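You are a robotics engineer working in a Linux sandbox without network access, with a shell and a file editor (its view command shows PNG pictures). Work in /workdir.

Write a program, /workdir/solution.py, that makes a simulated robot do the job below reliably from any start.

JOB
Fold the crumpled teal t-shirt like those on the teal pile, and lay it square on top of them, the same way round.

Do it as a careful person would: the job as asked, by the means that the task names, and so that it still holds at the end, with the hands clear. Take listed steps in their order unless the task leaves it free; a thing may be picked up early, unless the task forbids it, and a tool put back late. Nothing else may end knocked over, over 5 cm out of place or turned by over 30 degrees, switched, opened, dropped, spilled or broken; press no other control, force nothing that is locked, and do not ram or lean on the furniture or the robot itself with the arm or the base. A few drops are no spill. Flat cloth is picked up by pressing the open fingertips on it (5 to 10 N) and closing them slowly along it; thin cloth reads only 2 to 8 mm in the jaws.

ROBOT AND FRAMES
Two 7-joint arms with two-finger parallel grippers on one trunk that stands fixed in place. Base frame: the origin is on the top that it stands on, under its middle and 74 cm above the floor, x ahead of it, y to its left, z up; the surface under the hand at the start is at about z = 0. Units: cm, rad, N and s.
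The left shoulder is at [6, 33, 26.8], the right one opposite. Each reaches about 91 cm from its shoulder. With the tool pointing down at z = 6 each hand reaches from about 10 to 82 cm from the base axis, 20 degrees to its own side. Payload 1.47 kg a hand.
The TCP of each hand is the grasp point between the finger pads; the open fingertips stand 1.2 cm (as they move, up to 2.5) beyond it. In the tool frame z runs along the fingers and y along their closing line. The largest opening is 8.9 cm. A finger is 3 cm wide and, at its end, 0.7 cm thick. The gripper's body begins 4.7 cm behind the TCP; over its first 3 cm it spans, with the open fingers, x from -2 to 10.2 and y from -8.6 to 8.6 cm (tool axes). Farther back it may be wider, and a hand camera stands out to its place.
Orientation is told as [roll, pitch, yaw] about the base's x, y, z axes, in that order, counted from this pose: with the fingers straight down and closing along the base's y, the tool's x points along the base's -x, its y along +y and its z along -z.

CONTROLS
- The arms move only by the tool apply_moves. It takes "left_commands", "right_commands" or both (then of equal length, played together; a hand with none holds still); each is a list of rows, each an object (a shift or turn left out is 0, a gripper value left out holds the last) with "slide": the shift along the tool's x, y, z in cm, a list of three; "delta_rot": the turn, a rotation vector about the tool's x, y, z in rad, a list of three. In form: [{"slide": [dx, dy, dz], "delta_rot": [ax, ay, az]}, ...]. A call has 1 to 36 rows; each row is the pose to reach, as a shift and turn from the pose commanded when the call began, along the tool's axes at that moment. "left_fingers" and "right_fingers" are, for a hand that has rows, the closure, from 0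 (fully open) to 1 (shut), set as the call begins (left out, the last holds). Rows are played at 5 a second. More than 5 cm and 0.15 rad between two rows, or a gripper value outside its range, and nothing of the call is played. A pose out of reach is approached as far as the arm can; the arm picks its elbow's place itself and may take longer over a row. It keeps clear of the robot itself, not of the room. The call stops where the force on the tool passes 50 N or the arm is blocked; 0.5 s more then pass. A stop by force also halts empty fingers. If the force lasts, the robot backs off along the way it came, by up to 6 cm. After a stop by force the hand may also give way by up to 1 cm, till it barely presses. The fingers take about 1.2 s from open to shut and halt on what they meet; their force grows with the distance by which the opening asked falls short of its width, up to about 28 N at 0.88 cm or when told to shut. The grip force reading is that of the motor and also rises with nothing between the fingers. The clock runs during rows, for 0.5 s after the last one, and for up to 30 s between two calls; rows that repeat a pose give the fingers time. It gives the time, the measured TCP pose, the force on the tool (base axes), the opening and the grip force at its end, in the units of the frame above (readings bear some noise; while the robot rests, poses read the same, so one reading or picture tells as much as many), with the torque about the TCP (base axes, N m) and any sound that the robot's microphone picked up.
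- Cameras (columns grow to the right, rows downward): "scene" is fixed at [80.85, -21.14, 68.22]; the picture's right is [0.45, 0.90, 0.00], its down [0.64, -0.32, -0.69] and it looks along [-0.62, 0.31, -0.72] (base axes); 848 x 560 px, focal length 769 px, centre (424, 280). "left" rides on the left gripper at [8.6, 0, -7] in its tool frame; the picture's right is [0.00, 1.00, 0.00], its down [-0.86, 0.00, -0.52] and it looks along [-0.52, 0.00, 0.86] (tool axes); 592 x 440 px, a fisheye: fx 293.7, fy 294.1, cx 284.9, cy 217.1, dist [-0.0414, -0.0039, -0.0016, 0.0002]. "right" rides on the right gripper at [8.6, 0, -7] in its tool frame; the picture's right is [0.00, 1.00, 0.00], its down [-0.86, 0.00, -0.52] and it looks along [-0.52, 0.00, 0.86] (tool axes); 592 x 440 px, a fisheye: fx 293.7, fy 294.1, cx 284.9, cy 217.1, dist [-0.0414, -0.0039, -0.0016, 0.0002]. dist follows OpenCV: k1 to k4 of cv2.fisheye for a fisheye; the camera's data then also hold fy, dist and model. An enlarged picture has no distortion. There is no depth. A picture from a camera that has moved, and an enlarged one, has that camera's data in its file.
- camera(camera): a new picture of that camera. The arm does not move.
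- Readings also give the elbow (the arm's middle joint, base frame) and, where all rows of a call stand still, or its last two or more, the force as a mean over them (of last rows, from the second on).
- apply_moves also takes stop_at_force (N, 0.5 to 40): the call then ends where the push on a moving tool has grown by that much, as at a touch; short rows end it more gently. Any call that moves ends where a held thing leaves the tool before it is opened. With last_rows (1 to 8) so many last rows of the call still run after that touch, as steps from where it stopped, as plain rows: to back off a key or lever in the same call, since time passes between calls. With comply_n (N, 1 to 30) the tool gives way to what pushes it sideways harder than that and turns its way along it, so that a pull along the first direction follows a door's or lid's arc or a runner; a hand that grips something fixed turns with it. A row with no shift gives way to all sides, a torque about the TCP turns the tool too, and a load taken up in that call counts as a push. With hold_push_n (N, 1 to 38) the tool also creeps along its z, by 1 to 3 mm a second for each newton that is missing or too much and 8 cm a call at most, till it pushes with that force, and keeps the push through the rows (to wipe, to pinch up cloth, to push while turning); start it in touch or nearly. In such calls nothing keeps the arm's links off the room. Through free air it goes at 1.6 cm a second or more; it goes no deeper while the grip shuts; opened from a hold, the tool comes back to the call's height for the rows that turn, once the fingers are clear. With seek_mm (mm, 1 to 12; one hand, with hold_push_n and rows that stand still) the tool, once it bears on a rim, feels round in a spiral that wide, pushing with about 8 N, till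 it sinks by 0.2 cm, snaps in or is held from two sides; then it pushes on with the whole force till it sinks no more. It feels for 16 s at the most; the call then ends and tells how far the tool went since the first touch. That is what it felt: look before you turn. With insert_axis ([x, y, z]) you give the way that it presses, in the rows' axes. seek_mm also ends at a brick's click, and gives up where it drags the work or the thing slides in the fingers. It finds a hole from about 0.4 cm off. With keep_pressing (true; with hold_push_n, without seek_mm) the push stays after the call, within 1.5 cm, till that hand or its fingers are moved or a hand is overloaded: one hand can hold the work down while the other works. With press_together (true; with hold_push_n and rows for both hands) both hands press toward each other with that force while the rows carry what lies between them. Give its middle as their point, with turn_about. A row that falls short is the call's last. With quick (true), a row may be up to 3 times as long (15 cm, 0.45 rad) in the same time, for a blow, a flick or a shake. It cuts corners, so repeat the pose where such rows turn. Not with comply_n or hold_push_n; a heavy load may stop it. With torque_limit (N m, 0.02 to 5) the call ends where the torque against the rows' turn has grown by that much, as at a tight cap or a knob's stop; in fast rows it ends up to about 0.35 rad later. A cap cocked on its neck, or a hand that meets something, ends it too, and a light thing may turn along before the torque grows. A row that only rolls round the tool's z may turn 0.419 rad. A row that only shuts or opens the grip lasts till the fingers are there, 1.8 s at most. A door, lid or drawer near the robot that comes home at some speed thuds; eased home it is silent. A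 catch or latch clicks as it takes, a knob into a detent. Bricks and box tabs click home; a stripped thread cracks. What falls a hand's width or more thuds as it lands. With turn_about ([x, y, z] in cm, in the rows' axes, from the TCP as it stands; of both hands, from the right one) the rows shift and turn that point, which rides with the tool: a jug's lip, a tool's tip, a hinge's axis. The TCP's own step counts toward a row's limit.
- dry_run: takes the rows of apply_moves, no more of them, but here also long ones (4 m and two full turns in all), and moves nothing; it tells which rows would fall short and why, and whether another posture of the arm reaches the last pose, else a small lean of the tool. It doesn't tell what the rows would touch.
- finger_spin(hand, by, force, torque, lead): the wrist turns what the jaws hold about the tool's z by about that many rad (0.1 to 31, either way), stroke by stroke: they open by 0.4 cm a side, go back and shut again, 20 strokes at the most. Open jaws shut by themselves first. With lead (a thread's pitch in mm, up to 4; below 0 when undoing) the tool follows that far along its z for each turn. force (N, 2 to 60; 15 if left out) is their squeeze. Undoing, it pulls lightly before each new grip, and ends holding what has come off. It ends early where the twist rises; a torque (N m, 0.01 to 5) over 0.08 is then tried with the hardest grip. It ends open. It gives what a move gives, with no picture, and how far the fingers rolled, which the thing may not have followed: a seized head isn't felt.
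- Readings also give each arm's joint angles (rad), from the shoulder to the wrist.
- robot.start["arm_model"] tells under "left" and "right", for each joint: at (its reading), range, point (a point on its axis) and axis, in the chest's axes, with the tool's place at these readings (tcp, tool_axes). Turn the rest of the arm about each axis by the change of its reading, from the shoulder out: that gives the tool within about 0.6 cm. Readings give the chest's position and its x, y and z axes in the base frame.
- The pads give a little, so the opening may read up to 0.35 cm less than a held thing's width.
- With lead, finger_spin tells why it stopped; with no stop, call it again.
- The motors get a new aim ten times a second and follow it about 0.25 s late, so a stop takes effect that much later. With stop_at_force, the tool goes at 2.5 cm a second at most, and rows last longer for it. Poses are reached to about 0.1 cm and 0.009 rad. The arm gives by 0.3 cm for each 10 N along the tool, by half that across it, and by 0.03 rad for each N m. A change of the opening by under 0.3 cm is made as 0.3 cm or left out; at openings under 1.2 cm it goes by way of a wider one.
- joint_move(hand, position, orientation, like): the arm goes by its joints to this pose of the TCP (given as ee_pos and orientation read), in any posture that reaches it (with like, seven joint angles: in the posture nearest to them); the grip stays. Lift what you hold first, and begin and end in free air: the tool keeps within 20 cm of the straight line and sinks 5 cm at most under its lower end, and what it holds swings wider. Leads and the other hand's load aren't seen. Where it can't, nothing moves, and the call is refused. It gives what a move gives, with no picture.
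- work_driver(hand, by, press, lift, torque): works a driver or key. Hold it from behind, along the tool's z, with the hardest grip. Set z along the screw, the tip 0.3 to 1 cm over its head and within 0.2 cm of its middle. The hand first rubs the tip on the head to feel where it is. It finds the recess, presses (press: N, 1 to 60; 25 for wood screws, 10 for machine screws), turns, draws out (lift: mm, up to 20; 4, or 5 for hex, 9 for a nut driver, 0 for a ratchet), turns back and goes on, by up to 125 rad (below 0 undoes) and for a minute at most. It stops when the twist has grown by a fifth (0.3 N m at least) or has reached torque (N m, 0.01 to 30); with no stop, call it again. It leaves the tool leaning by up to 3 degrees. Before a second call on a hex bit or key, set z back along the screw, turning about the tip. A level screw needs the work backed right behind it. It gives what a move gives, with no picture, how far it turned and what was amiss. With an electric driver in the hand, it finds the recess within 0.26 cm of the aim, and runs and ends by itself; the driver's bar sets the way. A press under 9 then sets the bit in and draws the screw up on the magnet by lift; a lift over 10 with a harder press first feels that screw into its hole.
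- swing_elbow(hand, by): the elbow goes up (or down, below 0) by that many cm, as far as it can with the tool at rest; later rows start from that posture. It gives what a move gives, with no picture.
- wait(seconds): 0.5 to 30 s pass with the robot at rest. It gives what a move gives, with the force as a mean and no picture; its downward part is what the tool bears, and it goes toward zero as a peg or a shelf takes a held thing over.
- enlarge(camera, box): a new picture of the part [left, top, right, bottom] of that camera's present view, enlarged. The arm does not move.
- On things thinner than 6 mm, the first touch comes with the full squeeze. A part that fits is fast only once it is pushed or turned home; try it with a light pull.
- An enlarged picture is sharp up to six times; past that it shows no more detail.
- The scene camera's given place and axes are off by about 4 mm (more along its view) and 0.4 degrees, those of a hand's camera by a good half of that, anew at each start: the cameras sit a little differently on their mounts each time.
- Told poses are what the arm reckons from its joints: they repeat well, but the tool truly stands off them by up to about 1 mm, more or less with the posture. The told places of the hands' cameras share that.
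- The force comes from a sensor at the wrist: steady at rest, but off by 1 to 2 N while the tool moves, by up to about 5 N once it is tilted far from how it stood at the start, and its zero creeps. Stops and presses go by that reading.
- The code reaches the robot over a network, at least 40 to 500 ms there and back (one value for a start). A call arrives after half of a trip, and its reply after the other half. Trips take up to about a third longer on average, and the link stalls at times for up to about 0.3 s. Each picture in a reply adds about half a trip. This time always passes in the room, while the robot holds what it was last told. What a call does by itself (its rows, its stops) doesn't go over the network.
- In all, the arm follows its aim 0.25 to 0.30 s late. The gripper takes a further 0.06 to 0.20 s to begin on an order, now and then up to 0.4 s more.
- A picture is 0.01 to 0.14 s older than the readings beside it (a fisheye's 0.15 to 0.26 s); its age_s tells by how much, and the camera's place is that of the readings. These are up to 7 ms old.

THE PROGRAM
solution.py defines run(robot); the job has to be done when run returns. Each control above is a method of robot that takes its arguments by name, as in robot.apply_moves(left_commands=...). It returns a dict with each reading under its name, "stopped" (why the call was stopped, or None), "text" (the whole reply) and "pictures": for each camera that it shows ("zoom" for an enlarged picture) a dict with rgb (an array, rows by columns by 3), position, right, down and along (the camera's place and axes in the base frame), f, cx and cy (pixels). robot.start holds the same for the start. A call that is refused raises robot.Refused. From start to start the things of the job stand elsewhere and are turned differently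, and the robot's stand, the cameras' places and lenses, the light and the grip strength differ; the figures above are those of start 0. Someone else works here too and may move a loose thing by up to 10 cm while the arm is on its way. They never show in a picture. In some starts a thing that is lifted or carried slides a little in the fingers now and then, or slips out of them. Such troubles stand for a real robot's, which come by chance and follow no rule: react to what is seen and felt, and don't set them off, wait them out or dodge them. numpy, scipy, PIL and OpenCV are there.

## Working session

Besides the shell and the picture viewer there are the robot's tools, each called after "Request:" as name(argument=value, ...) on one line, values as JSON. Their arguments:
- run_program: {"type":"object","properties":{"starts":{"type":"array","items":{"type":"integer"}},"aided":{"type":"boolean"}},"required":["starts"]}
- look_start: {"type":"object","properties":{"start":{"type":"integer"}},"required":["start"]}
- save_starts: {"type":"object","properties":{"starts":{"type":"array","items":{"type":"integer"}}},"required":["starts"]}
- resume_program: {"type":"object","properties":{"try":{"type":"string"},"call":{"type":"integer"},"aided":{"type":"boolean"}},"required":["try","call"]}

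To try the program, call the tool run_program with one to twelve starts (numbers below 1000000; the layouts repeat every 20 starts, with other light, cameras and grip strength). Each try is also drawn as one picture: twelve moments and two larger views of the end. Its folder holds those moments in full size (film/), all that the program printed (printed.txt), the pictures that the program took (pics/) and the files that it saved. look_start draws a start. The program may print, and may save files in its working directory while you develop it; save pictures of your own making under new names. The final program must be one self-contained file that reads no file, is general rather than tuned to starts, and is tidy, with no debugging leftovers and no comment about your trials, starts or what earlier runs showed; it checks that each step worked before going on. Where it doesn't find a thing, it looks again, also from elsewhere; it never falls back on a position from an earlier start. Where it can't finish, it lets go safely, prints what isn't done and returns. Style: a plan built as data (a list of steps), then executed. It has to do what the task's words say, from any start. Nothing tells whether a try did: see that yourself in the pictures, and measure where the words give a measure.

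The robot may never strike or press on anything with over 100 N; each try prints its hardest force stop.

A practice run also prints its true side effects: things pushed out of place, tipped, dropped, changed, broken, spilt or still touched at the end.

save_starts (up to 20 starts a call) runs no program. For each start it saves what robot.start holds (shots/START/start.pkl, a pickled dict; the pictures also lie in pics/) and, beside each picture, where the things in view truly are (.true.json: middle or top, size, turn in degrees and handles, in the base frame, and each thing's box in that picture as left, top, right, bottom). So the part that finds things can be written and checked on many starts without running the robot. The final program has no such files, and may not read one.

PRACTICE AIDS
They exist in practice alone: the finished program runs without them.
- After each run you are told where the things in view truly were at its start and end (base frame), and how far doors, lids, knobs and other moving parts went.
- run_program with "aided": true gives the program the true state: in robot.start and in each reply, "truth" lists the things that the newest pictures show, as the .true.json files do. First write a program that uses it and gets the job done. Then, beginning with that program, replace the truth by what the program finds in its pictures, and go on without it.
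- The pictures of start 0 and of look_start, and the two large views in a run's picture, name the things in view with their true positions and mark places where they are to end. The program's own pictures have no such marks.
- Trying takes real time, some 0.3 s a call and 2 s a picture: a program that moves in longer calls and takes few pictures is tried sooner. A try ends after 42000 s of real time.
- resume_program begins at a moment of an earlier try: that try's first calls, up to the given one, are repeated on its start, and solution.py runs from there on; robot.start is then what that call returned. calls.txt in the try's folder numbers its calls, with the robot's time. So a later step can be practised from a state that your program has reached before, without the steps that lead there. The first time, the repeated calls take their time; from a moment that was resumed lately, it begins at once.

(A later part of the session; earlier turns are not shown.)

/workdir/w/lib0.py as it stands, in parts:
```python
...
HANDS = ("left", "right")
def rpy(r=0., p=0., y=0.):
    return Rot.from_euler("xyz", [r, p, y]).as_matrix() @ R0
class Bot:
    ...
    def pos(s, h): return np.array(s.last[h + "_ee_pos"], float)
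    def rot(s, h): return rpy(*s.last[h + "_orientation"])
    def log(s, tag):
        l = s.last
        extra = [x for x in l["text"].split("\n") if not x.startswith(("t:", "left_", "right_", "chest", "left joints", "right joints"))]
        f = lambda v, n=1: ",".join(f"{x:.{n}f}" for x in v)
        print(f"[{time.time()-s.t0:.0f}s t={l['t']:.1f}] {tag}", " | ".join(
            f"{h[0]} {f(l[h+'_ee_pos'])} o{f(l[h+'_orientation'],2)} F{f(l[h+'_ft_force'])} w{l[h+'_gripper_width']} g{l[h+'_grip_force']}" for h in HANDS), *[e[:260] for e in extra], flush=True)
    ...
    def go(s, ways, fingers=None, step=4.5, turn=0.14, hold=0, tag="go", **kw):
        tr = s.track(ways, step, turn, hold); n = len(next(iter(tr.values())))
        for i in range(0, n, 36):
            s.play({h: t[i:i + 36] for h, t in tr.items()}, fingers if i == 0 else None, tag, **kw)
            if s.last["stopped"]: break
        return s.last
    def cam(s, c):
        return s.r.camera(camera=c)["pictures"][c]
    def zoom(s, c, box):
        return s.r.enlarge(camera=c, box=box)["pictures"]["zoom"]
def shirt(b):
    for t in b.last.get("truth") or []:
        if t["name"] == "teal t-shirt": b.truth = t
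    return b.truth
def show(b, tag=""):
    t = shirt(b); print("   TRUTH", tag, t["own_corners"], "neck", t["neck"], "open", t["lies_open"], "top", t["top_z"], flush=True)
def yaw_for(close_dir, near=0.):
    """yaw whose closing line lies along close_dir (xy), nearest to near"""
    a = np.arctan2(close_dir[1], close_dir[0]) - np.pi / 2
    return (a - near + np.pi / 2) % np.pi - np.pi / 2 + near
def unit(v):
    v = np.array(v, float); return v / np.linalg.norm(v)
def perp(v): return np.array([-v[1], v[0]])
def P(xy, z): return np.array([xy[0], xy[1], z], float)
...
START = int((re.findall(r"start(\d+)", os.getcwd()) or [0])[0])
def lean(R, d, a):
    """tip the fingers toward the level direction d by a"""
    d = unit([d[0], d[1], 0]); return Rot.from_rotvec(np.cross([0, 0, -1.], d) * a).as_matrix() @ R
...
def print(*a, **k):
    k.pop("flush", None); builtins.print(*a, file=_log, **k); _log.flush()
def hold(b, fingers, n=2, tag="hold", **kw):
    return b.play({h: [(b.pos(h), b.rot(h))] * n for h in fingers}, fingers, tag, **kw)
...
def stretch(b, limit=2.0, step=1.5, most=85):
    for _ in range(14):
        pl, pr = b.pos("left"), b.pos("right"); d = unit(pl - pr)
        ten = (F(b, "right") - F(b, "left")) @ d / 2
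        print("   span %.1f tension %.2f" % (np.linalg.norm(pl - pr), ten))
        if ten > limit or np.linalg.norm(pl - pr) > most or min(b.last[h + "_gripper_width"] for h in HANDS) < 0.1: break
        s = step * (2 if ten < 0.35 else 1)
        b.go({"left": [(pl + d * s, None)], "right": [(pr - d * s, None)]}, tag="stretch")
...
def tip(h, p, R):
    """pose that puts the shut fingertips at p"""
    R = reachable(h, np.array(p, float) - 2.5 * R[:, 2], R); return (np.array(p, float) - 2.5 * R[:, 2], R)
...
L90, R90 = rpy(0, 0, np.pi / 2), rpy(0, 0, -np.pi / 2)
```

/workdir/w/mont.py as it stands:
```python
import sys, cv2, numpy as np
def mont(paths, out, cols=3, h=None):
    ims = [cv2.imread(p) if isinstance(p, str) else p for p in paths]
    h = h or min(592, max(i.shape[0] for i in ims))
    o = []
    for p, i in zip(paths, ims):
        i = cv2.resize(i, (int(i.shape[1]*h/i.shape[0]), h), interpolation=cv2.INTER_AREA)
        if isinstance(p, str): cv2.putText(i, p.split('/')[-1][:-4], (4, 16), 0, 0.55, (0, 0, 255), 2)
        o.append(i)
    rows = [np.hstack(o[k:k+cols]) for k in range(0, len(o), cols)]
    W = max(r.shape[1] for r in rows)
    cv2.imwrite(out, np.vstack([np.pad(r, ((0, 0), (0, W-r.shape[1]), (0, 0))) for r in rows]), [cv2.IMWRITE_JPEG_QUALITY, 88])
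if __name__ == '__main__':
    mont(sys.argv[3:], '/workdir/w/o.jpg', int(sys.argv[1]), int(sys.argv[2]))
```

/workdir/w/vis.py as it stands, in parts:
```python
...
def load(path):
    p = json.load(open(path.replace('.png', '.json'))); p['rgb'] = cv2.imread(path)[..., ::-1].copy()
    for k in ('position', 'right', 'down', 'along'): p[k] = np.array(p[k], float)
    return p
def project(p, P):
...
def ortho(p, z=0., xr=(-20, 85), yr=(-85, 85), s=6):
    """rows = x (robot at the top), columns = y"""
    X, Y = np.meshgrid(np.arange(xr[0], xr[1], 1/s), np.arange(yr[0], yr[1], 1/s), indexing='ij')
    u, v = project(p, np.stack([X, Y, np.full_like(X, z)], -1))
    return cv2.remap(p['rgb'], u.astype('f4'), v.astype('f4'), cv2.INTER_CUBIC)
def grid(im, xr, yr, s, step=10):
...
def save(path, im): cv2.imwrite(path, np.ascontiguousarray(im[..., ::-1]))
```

Request:
run_program(starts=[10,12,5,17], aided=true)

```text
start 10: the program ran to its end; ended at 11 s after 18 calls; force stops 0; side effects: none; picture: runs/010_start10/film.png
truly, at the start (base frame, cm): teal t-shirt middle [45.5, -2.1, 2.0], its own corners (two of the hem, then the upper outer ends) [[58.3, 0.7, 0.2], [53.9, 3.4, 0.2], [53.7, 0.1, 0.5], [48.7, 4.2, 6.8]], the middle of its top edge [43.7, -26.8, 0.8], 26% lying open; folded teal t-shirt middle [47.0, 45.0, 2.9], turned 91.0 degrees; folded teal t-shirt middle [46.4, 45.7, 0.9], turned 89.0 degrees
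truly, at the end (base frame, cm): teal t-shirt middle [45.5, -2.1, 2.0], its own corners (two of the hem, then the upper outer ends) [[58.3, 0.7, 0.2], [53.9, 3.4, 0.2], [53.7, 0.1, 0.5], [48.7, 4.2, 6.8]], the middle of its top edge [43.7, -26.8, 0.8], 26% lying open; folded teal t-shirt middle [47.0, 45.0, 2.9], turned 91.0 degrees; folded teal t-shirt middle [46.4, 45.7, 0.9], turned 89.0 degrees

start 12: the program ran to its end; ended at 12 s after 18 calls; force stops 0; side effects: none; picture: runs/010_start12/film.png
truly, at the start (base frame, cm): teal t-shirt middle [43.6, -1.8, 2.0], its own corners (two of the hem, then the upper outer ends) [[56.6, 0.2, 0.2], [52.4, 3.2, 0.2], [51.9, -0.1, 0.5], [47.2, 4.3, 6.8]], the middle of its top edge [40.2, -26.3, 0.8], 26% lying open; folded teal t-shirt middle [37.0, 44.9, 2.9], turned 91.0 degrees; folded teal t-shirt middle [36.4, 45.7, 0.9], turned 89.0 degrees
truly, at the end (base frame, cm): teal t-shirt middle [43.6, -1.8, 2.0], its own corners (two of the hem, then the upper outer ends) [[56.6, 0.2, 0.2], [52.4, 3.2, 0.2], [51.9, -0.1, 0.5], [47.2, 4.3, 6.8]], the middle of its top edge [40.2, -26.3, 0.8], 26% lying open; folded teal t-shirt middle [37.0, 44.9, 2.9], turned 91.0 degrees; folded teal t-shirt middle [36.4, 45.7, 0.9], turned 89.0 degrees

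start 5: the program ran to its end; ended at 12 s after 18 calls; force stops 0; side effects: none; picture: runs/010_start5/film.png
truly, at the start (base frame, cm): teal t-shirt middle [25.7, -3.0, 2.0], its own corners (two of the hem, then the upper outer ends) [[35.5, -11.9, 0.2], [35.2, -6.7, 0.2], [32.3, -8.4, 0.5], [32.8, -2.0, 6.8]], the middle of its top edge [4.5, -15.7, 0.8], 26% lying open; folded teal t-shirt middle [58.0, 33.9, 2.9], turned 46.0 degrees; folded teal t-shirt middle [58.0, 34.8, 0.9], turned 44.0 degrees
truly, at the end (base frame, cm): teal t-shirt middle [25.7, -3.0, 2.0], its own corners (two of the hem, then the upper outer ends) [[35.5, -11.9, 0.2], [35.2, -6.7, 0.2], [32.3, -8.4, 0.5], [32.8, -2.0, 6.8]], the middle of its top edge [4.5, -15.7, 0.8], 26% lying open; folded teal t-shirt middle [58.0, 33.9, 2.9], turned 46.0 degrees; folded teal t-shirt middle [58.0, 34.8, 0.9], turned 44.0 degrees

start 17: the program ran to its end; ended at 12 s after 18 calls; force stops 0; side effects: none; picture: runs/010_start17/film.png
truly, at the start (base frame, cm): teal t-shirt middle [45.8, 1.5, 2.0], its own corners (two of the hem, then the upper outer ends) [[57.7, -4.1, 0.2], [55.9, 0.8, 0.2], [53.7, -1.7, 0.5], [52.2, 4.5, 6.8]], the middle of its top edge [29.3, -17.0, 0.8], 26% lying open
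truly, at the end (base frame, cm): teal t-shirt middle [45.8, 1.5, 2.0], its own corners (two of the hem, then the upper outer ends) [[57.7, -4.1, 0.2], [55.9, 0.8, 0.2], [53.7, -1.7, 0.5], [52.2, 4.5, 6.8]], the middle of its top edge [29.3, -17.0, 0.8], 26% lying open
```

```bash
cd /workdir/w; cat >> vis.py <<'EOF'
def grey(p):
    g = np.log(p['rgb'].astype('f4').sum(2) + 20)
    return cv2.GaussianBlur(g, (0, 0), 0.8) - cv2.GaussianBlur(g, (0, 0), 5)
def sweep(ps, xr, yr, s=5, zs=np.arange(-1, 11, 0.25), sig=0.6):
    X, Y = np.meshgrid(np.arange(xr[0], xr[1], 1/s), np.arange(yr[0], yr[1], 1/s), indexing='ij')
    gs = [grey(p) for p in ps]; cost = []
    B = lambda a: cv2.GaussianBlur(a, (0, 0), sig * s)
    for z in zs:
        W = []
        for p, g in zip(ps, gs):
            u, v = project(p, np.stack([X, Y, np.full_like(X, z)], -1))
            w = cv2.remap(g, u.astype('f4'), v.astype('f4'), cv2.INTER_LINEAR)
            w = w - B(w); W.append(w / np.sqrt(B(w * w) + 1e-5))
        c = [B(W[i] * W[j]) for i in range(len(W)) for j in range(i)]
        cost.append(np.mean(c, 0))
    cost = np.array(cost); return zs[cost.argmax(0)], cost.max(0), X, Y
EOF
python3 -c "
from vis import *
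import glob
xr=(-12,100);yr=(-70,80)
ims=[]
for s in (5,17):
    f=sorted(glob.glob(f'../runs/010_start{s}/pics/*left.png'))[1]; g=sorted(glob.glob(f'../runs/010_start{s}/pics/*right.png'))[3]
    ims.append(np.hstack([grid(ortho(load(k),0,xr,yr,4.5),xr,yr,4.5) for k in (f,g)]))
save('o2.jpg',np.vstack(ims))
ps=[load(f) for f in sorted(glob.glob('../runs/010_start10/pics/*zoom.png'))]
xr=(30,66);yr=(-34,28);s=14
H,C,X,Y=sweep(ps,xr,yr,s,sig=0.4)
u,v=project(ps[0],np.stack([X,Y,cv2.medianBlur(H.astype('f4'),5)],-1)); im=cv2.remap(ps[0]['rgb'],u.astype('f4'),v.astype('f4'),1)
hm=cv2.applyColorMap(np.clip(H*25,0,255).astype('u1'),cv2.COLORMAP_TURBO)[...,::-1].copy(); hm[C<0.4]=0
save('o.jpg',np.vstack([grid(np.clip(ortho(ps[1],5,xr,yr,s)*1.5,0,255).astype('u1'),xr,yr,s,5),grid(hm,xr,yr,s,5)]))
"
```

```text
(no output)
```

View /workdir/w/o.jpg

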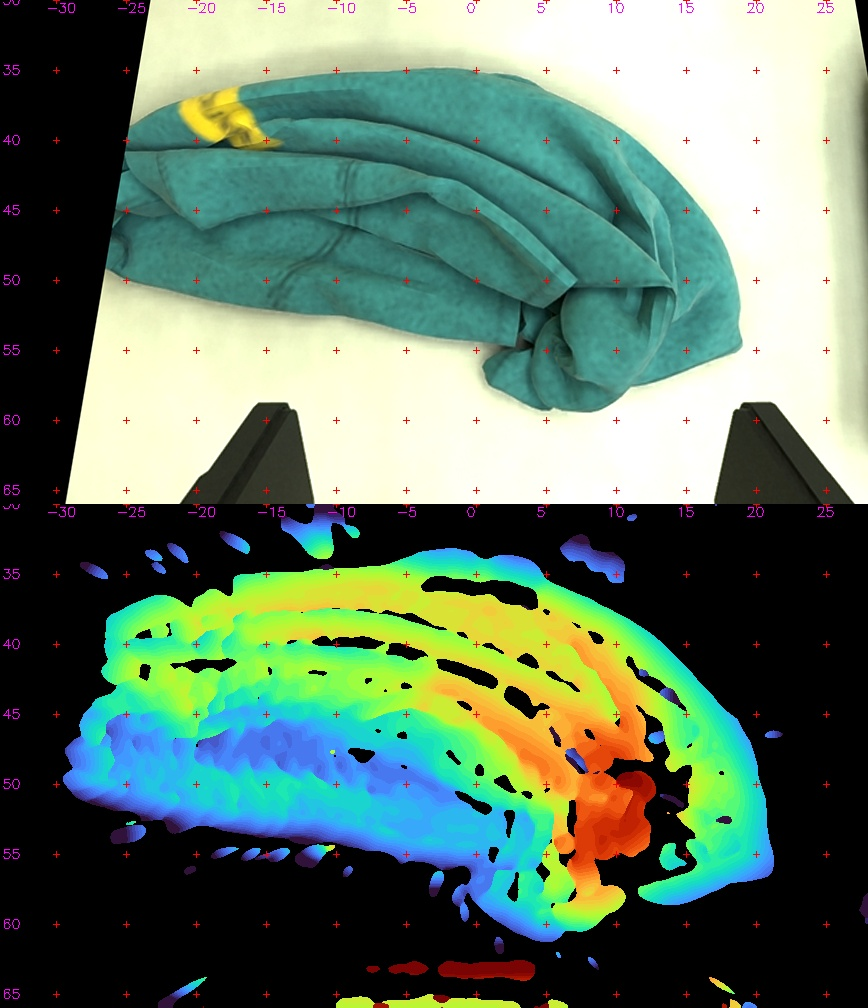

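View /workdir/w/o2.jpg

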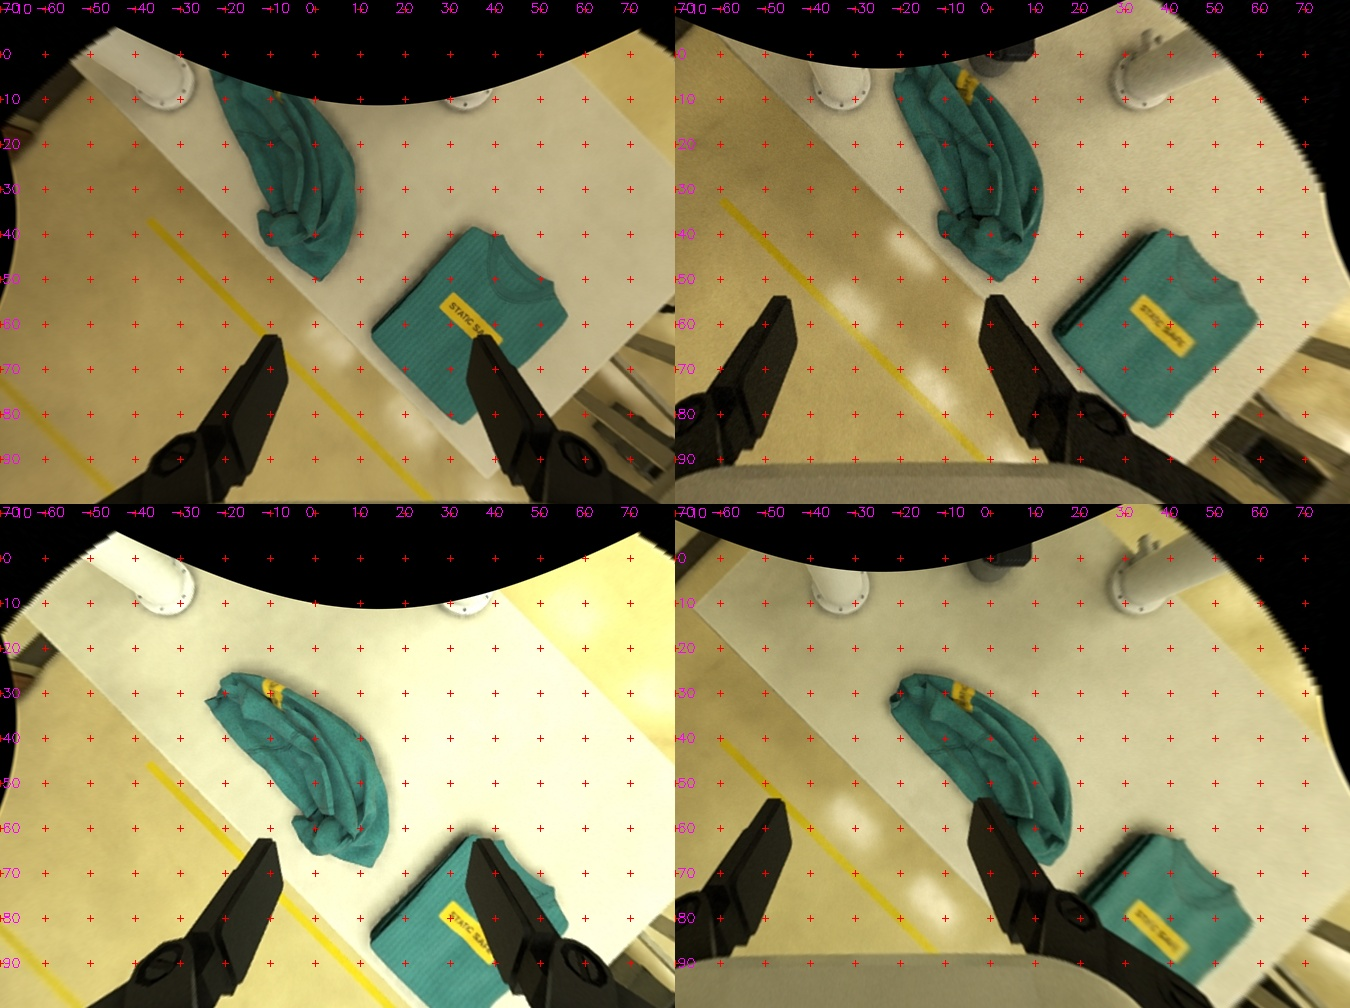

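```bash
cd /workdir; cat >> w/lib0.py <<'EOF'
YL = lambda c: rpy(0, 0, yaw_for(c, 1.57)); YR = lambda c: rpy(0, 0, yaw_for(c, -1.57))
def grab(b, h, xy, z, R, f=0.5):
    b.go({h: [(P(xy, z + 5), R), (P(xy, z), R)]}, {h: f}, step=4)
    hold(b, {h: 1.0}, 4, "close")
def release(b, hands, f=0.65, back=6):
    hold(b, {h: f for h in hands}, 2, "open")
    b.go({h: [(b.pos(h) - b.rot(h)[:, 2] * 4, None), (b.pos(h) - b.rot(h)[:, 2] * 4 + [0, 0, back], None)] for h in hands}, tag="back")
def look(b, x=50):
    R = rpy(0, 0.35, 0)
    b.go({"left": [([x, 12, 38], R)], "right": [([x, -28, 38], R)]}, {"left": 0, "right": 0}, hold=1, tag="look")
    b.cam("left"); b.cam("right"); show(b)
    b.go({"left": [([x - 8, 16, 38], R)], "right": [([x - 8, -24, 38], R)]}, hold=1, tag="look")
    b.cam("left"); b.cam("right")
def heap_hang(b, where):
    t = shirt(b); oc = np.array(t["own_corners"]); neck = np.array(t["neck"])
    ax = unit((oc[3] - neck)[:2]); n = perp(ax)
    al, pe, z, ang = {"end": (-1.9, 0.6, 8.0, -0.3), "mid": (-6.7, 3.3, 6.9, -0.25), "mid2": (-10, 3.7, 5.9, 0.15), "arm": (-13.9, 3.2, 5.4, 0.2)}[where]
    g = oc[3][:2] + al * ax + pe * n
    a = np.arctan2(ax[1], ax[0]) + ang; c = perp([np.cos(a), np.sin(a)])
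    hem = oc[0][:2] + 0.5 * ax
    b.go({"left": [(P(g, 14), YL(c))], "right": [(P(hem + [-5, -40], 22), YR(n))]}, {"left": 0.55, "right": 0.5})
    grab(b, "left", g, z, YL(c), 0.55); b.cam("left")
    up = oc[3][:2] + [-17, 2]
    b.go({"left": [(P(g, 14), None), (P(up, 20), None)], "right": [(P(hem + [-5, -32], 20), None), (P(hem + [0, -3], 10), None)]}, {"left": 1.0}); show(b); b.cam("scene")
    hem = np.array(shirt(b)["own_corners"])[0][:2] + 0.5 * ax
    grab(b, "right", hem, 2.7, YR(n)); b.cam("right")
    b.go({"left": [([36, 14, 35], None), ([36, 13, 54], L90)], "right": [(P(hem + [0, -12], 15), None), ([36, -38, 54], R90)]}, {"right": 1.0}, hold=1)
    stretch(b, 1.0, 1.0); show(b); b.cam("scene")
EOF
cat > w/e.py <<'EOF'
def run(robot):
    b = Bot(robot); V = START // 20
    where, tau = [("end", 0), ("end", 0.15), ("mid", 0), ("mid", 0.15), ("mid2", 0), ("arm", 0)][V]
    heap_hang(b, where)
    span = np.linalg.norm(b.pos("left") - b.pos("right")) - 1
    out = {"end": 8, "mid": 5, "mid2": 3, "arm": 0}[where]
    xc = 46; yh = -42; fl = xc + 13.5
    FR = np.array([xc + 21, yh]); FL = np.array([xc + 21 + out, yh + np.sqrt(span ** 2 - out ** 2)])
    m = np.array([np.cos(tau), -np.sin(tau)]); dh = (FR - FL) @ m + out * 0
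    def at(Fp, h):
        p = P(Fp - m * h * 1.05, max(h, 1.5)); p[0] = max(p[0], 16); return p
    L = lambda p, a=0, f=0: tip("left", p, lean(lean(L90, [0, -1], a), [1, 0], f)); R = lambda p, a=0, f=0: tip("right", p, lean(lean(R90, [0, 1], a), [1, 0], f))
    e = span * np.sin(tau) * 0.9
    hs = [62, 50, 38, 25, 12]
    lw = [L(at(FL, h), min(0.6, max(0, h - 35) / 45)) for h in hs]
    rw = [R(at(FR, h + e - out * (1 - h / 62)), min(0.7, max(0, h + e - 35) / 45)) for h in hs]
    b.go({"left": lw[:1], "right": rw[:1]}, hold=3); show(b); b.cam("scene")
    b.go({"left": lw[1:] + [L(P(FL, 3))], "right": rw[1:] + [R(P(FR, 2))]}); show(b); b.cam("scene")
    aR = FR[0] - (fl - 1.5); aL = FL[0] - fl
    lw, rw = [], []
    for th in np.linspace(0, np.pi, 7)[1:]:
        lw.append(L([fl + aL * np.cos(th), FL[1], 2 + 0.8 * aL * np.sin(th)], 0, 0.6 * th / np.pi))
        rw.append(R([fl - 1.5 + aR * np.cos(th), FR[1], 2 + 0.8 * aR * np.sin(th)], 0, 0.6 * th / np.pi))
    b.go({"left": lw, "right": rw}, step=3); b.cam("scene")
    release(b, HANDS); look(b)
EOF
cat w/lib0.py w/e.py > solution.py
cat > w/ov.py <<'EOF'
import sys, glob, os
sys.path.insert(0, '/workdir/w')
from vis import *
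from mont import mont
def pair(run, k=-1, xr=(8, 72), yr=(-50, 36), s=6, z=0.8):
    """top view from the k-th look (4 pictures each)"""
    fs = sorted(glob.glob(f'{run}/pics/*_left.png') + glob.glob(f'{run}/pics/*_right.png'))
    ps = [(f, load(f)) for f in fs]
    ps = [(f, p) for f, p in ps if p['position'][2] > 44 and abs(p['right'][1]) > 0.99 and p['along'][2] < -0.95]
    g = [p for f, p in ps[4 * k:][:4]] if k != -1 else [p for f, p in ps[-4:]]
    o = [ortho(p, z, xr, yr, s).astype('f4') for p in g]
    best = np.zeros(o[0].shape[:2]) - 1e9; im = np.zeros_like(o[0])
    X, Y = np.meshgrid(np.arange(xr[0], xr[1], 1/s), np.arange(yr[0], yr[1], 1/s), indexing='ij')
    for p, w in zip(g, o):
        tl = (w[..., 1] > 1.3 * w[..., 0]) & (w[..., 1] > 45); w = w * (np.array([60, 135, 120]) / np.median(w[tl], 0))
        u, v = project(p, np.stack([X, Y, 0 * X], -1))
        sc = -np.hypot(u - p['cx'], v - p['cy']) - 1000 * (v < 2) - 500 * ((v > 255) & (abs(abs(u - p['cx']) - 150) < 70))
        m = sc > best; im[m] = w[m]; best[m] = sc[m]
    im = grid(np.clip(im, 0, 255).astype('u1'), xr, yr, s)
    cv2.putText(im, os.path.basename(run), (30, 34), 0, 0.6, (255, 0, 0), 2)
    return np.ascontiguousarray(im[..., ::-1])
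if __name__ == '__main__':
    k = int(sys.argv[1]); ims = []
    for r in sys.argv[2:]:
        try: ims.append(pair(r, k))
        except Exception as e: print(r, e)
    mont(ims, '/workdir/w/o.jpg', 3 if len(ims) != 4 else 2)
EOF
```

```text
(no output)
```

Request:
run_program(starts=[10,30,50,70,90,110], aided=true)

```text
start 10: the program ran to its end; ended at 41 s after 27 calls; force stops 0; side effects: none; picture: runs/011_start10/film.png
truly, at the start (base frame, cm): teal t-shirt middle [45.5, -2.1, 2.0], its own corners (two of the hem, then the upper outer ends) [[58.3, 0.7, 0.2], [53.9, 3.4, 0.2], [53.7, 0.1, 0.5], [48.7, 4.2, 6.8]], the middle of its top edge [43.7, -26.8, 0.8], 26% lying open; folded teal t-shirt middle [47.0, 45.0, 2.9], turned 91.0 degrees; folded teal t-shirt middle [46.4, 45.7, 0.9], turned 89.0 degrees
truly, at the end (base frame, cm): teal t-shirt middle [41.0, -9.9, 0.8], its own corners (two of the hem, then the upper outer ends) [[47.8, -42.3, 2.6], [26.4, -46.2, 0.4], [16.8, -3.3, 0.1], [42.6, 13.0, 3.0]], the middle of its top edge [40.9, 16.4, 2.0], 67% lying open; folded teal t-shirt middle [47.0, 45.0, 2.9], turned 91.0 degrees

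start 30: the program ran to its end; ended at 43 s after 27 calls; force stops 0; side effects: none; picture: runs/011_start30/film.png
truly, at the start (base frame, cm): teal t-shirt middle [45.5, -2.1, 2.0], its own corners (two of the hem, then the upper outer ends) [[58.3, 0.7, 0.2], [53.9, 3.4, 0.2], [53.7, 0.1, 0.5], [48.7, 4.2, 6.8]], the middle of its top edge [43.7, -26.8, 0.8], 26% lying open; folded teal t-shirt middle [47.0, 45.0, 2.9], turned 91.0 degrees
truly, at the end (base frame, cm): teal t-shirt middle [40.4, -9.1, 0.7], its own corners (two of the hem, then the upper outer ends) [[46.7, -42.5, 1.8], [24.1, -44.2, 0.2], [17.0, -0.7, 0.1], [42.2, 12.1, 3.8]], the middle of its top edge [42.6, 20.2, 0.2], 68% lying open; folded teal t-shirt middle [47.0, 45.0, 2.9], turned 91.0 degrees

start 50: the program ran to its end; ended at 51 s after 27 calls; force stops 0; side effects: none; picture: runs/011_start50/film.png
truly, at the start (base frame, cm): teal t-shirt middle [45.5, -2.1, 2.0], its own corners (two of the hem, then the upper outer ends) [[58.3, 0.7, 0.2], [53.9, 3.4, 0.2], [53.7, 0.1, 0.5], [48.7, 4.2, 6.8]], the middle of its top edge [43.7, -26.8, 0.8], 26% lying open; folded teal t-shirt middle [47.0, 45.0, 2.9], turned 91.0 degrees; folded teal t-shirt middle [46.4, 45.7, 0.9], turned 89.0 degrees
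truly, at the end (base frame, cm): teal t-shirt middle [41.8, -7.4, 0.8], its own corners (two of the hem, then the upper outer ends) [[46.6, -41.9, 2.0], [24.9, -41.9, 0.2], [14.1, 7.2, 0.1], [45.9, 14.1, 3.1]], the middle of its top edge [46.0, 4.9, 0.5], 61% lying open

start 70: the program ran to its end; ended at 46 s after 27 calls; force stops 0; side effects: none; picture: runs/011_start70/film.png
truly, at the start (base frame, cm): teal t-shirt middle [45.5, -2.2, 2.0], its own corners (two of the hem, then the upper outer ends) [[58.3, 0.7, 0.2], [53.9, 3.4, 0.2], [53.7, 0.1, 0.5], [48.7, 4.1, 6.8]], the middle of its top edge [43.7, -26.8, 0.8], 26% lying open; folded teal t-shirt middle [47.0, 44.9, 2.9], turned 91.0 degrees
truly, at the end (base frame, cm): teal t-shirt middle [41.8, -6.6, 0.8], its own corners (two of the hem, then the upper outer ends) [[47.4, -41.6, 2.4], [25.3, -40.2, 0.2], [16.3, 7.6, 0.1], [49.9, 15.2, 3.0]], the middle of its top edge [45.3, 8.4, 0.6], 62% lying open; folded teal t-shirt middle [47.0, 44.9, 2.9], turned 91.0 degrees

start 90: the program ran to its end; ended at 48 s after 27 calls; force stops 0; side effects: none; picture: runs/011_start90/film.png
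truly, at the start (base frame, cm): teal t-shirt middle [45.5, -2.1, 2.0], its own corners (two of the hem, then the upper outer ends) [[58.3, 0.7, 0.2], [53.9, 3.4, 0.2], [53.7, 0.1, 0.5], [48.7, 4.2, 6.8]], the middle of its top edge [43.7, -26.8, 0.8], 26% lying open
truly, at the end (base frame, cm): teal t-shirt middle [42.0, -7.8, 0.8], its own corners (two of the hem, then the upper outer ends) [[47.8, -42.3, 2.1], [25.1, -42.3, 0.2], [15.9, 7.7, 0.1], [52.1, 12.8, 4.4]], the middle of its top edge [46.9, 4.8, 0.6], 61% lying open

start 110: the program ran to its end; ended at 42 s after 27 calls; force stops 0; side effects: none; picture: runs/011_start110/film.png
truly, at the start (base frame, cm): teal t-shirt middle [45.5, -2.1, 2.0], its own corners (two of the hem, then the upper outer ends) [[58.3, 0.7, 0.2], [53.9, 3.4, 0.2], [53.7, 0.1, 0.5], [48.7, 4.2, 6.8]], the middle of its top edge [43.7, -26.8, 0.8], 26% lying open; folded teal t-shirt middle [47.0, 45.0, 2.9], turned 91.0 degrees; folded teal t-shirt middle [46.4, 45.7, 0.9], turned 89.0 degrees
truly, at the end (base frame, cm): teal t-shirt middle [43.0, -6.8, 0.9], its own corners (two of the hem, then the upper outer ends) [[47.1, -40.8, 2.4], [25.1, -40.3, 0.2], [13.8, 10.1, 2.7], [60.3, 12.1, 0.5]], the middle of its top edge [49.8, 3.9, 0.6], 60% lying open
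```

```bash
cd /workdir; for s in 10 30 50 70 90 110; do echo $s $(grep span runs/011_start$s/log.txt | tail -1) $(grep -cE 'reach|left the' runs/011_start$s/log.txt); done; python3 w/ov.py -1 runs/011_start{10,30,50,70,90,110}
```

```text
10 span 55.3 tension 1.10 2
30 span 54.8 tension 1.05 2
50 span 56.7 tension 2.00 0
70 span 56.7 tension 1.60 2
90 span 55.0 tension 1.30 0
110 span 57.0 tension 1.60 0
runs/011_start10 list index out of range
runs/011_start30 list index out of range
runs/011_start70 list index out of range
```

View /workdir/w/o.jpg

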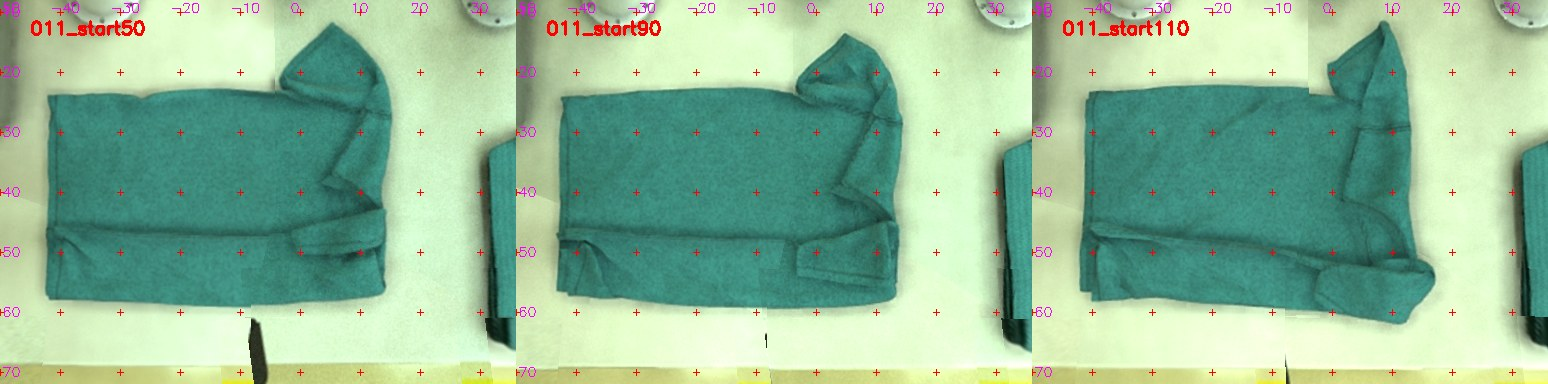

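```bash
cd /workdir; grep -E 'reach' runs/011_start30/log.txt | cut -c1-420; sed -i "s/p\['position'\]\[2\] > 44 and abs(p\['right'\]\[1\]) > 0.99 and p\['along'\]\[2\] < -0.95/p['position'][2] > 40 and p['along'][2] < -0.9 and '000_' not in f/" w/ov.py; python3 w/ov.py -1 runs/011_start{10,30,70}; cp w/o.jpg w/o1.jpg; python3 w/mont.py 3 340 $(ls runs/011_start10/pics/*scene.png | tail -4| head -3) $(ls runs/011_start30/pics/*scene.png | tail -4 | head -3); python3 -c "
import cv2,numpy as np
a,b=cv2.imread('w/o1.jpg'),cv2.imread('w/o.jpg');W=max(a.shape[1],b.shape[1])
cv2.imwrite('w/o.jpg',np.vstack([np.pad(r,((0,0),(0,W-r.shape[1]),(0,0))) for r in (a,b)]))"
```

```text
[731s t=40.8] look l 47.9,11.8,32.3 o-0.07,0.19,0.35 F-0.3,-0.2,-0.2 w8.87 g0.1 | r 48.8,-31.4,31.8 o0.09,0.18,-0.38 F0.2,0.1,0.0 w8.83 g0.0 right hand out of reach, approached as far as the arm can: row 10 (row 10: joint 6 at its end (1 is at the shoulder); short by 0.5 cm and 0.035 rad)
[735s t=42.6] look l 46.4,12.9,33.7 o-0.05,0.23,0.26 F0.1,-0.2,-0.1 w8.87 g0.0 | r 48.0,-30.7,32.4 o0.07,0.19,-0.34 F0.1,-0.2,0.0 w8.83 g0.0 right hand out of reach, approached as far as the arm can: row 1 (row 1: joint 5, 6 at its end (1 is at the shoulder); short by 1.7 cm and 0.07 rad)
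```

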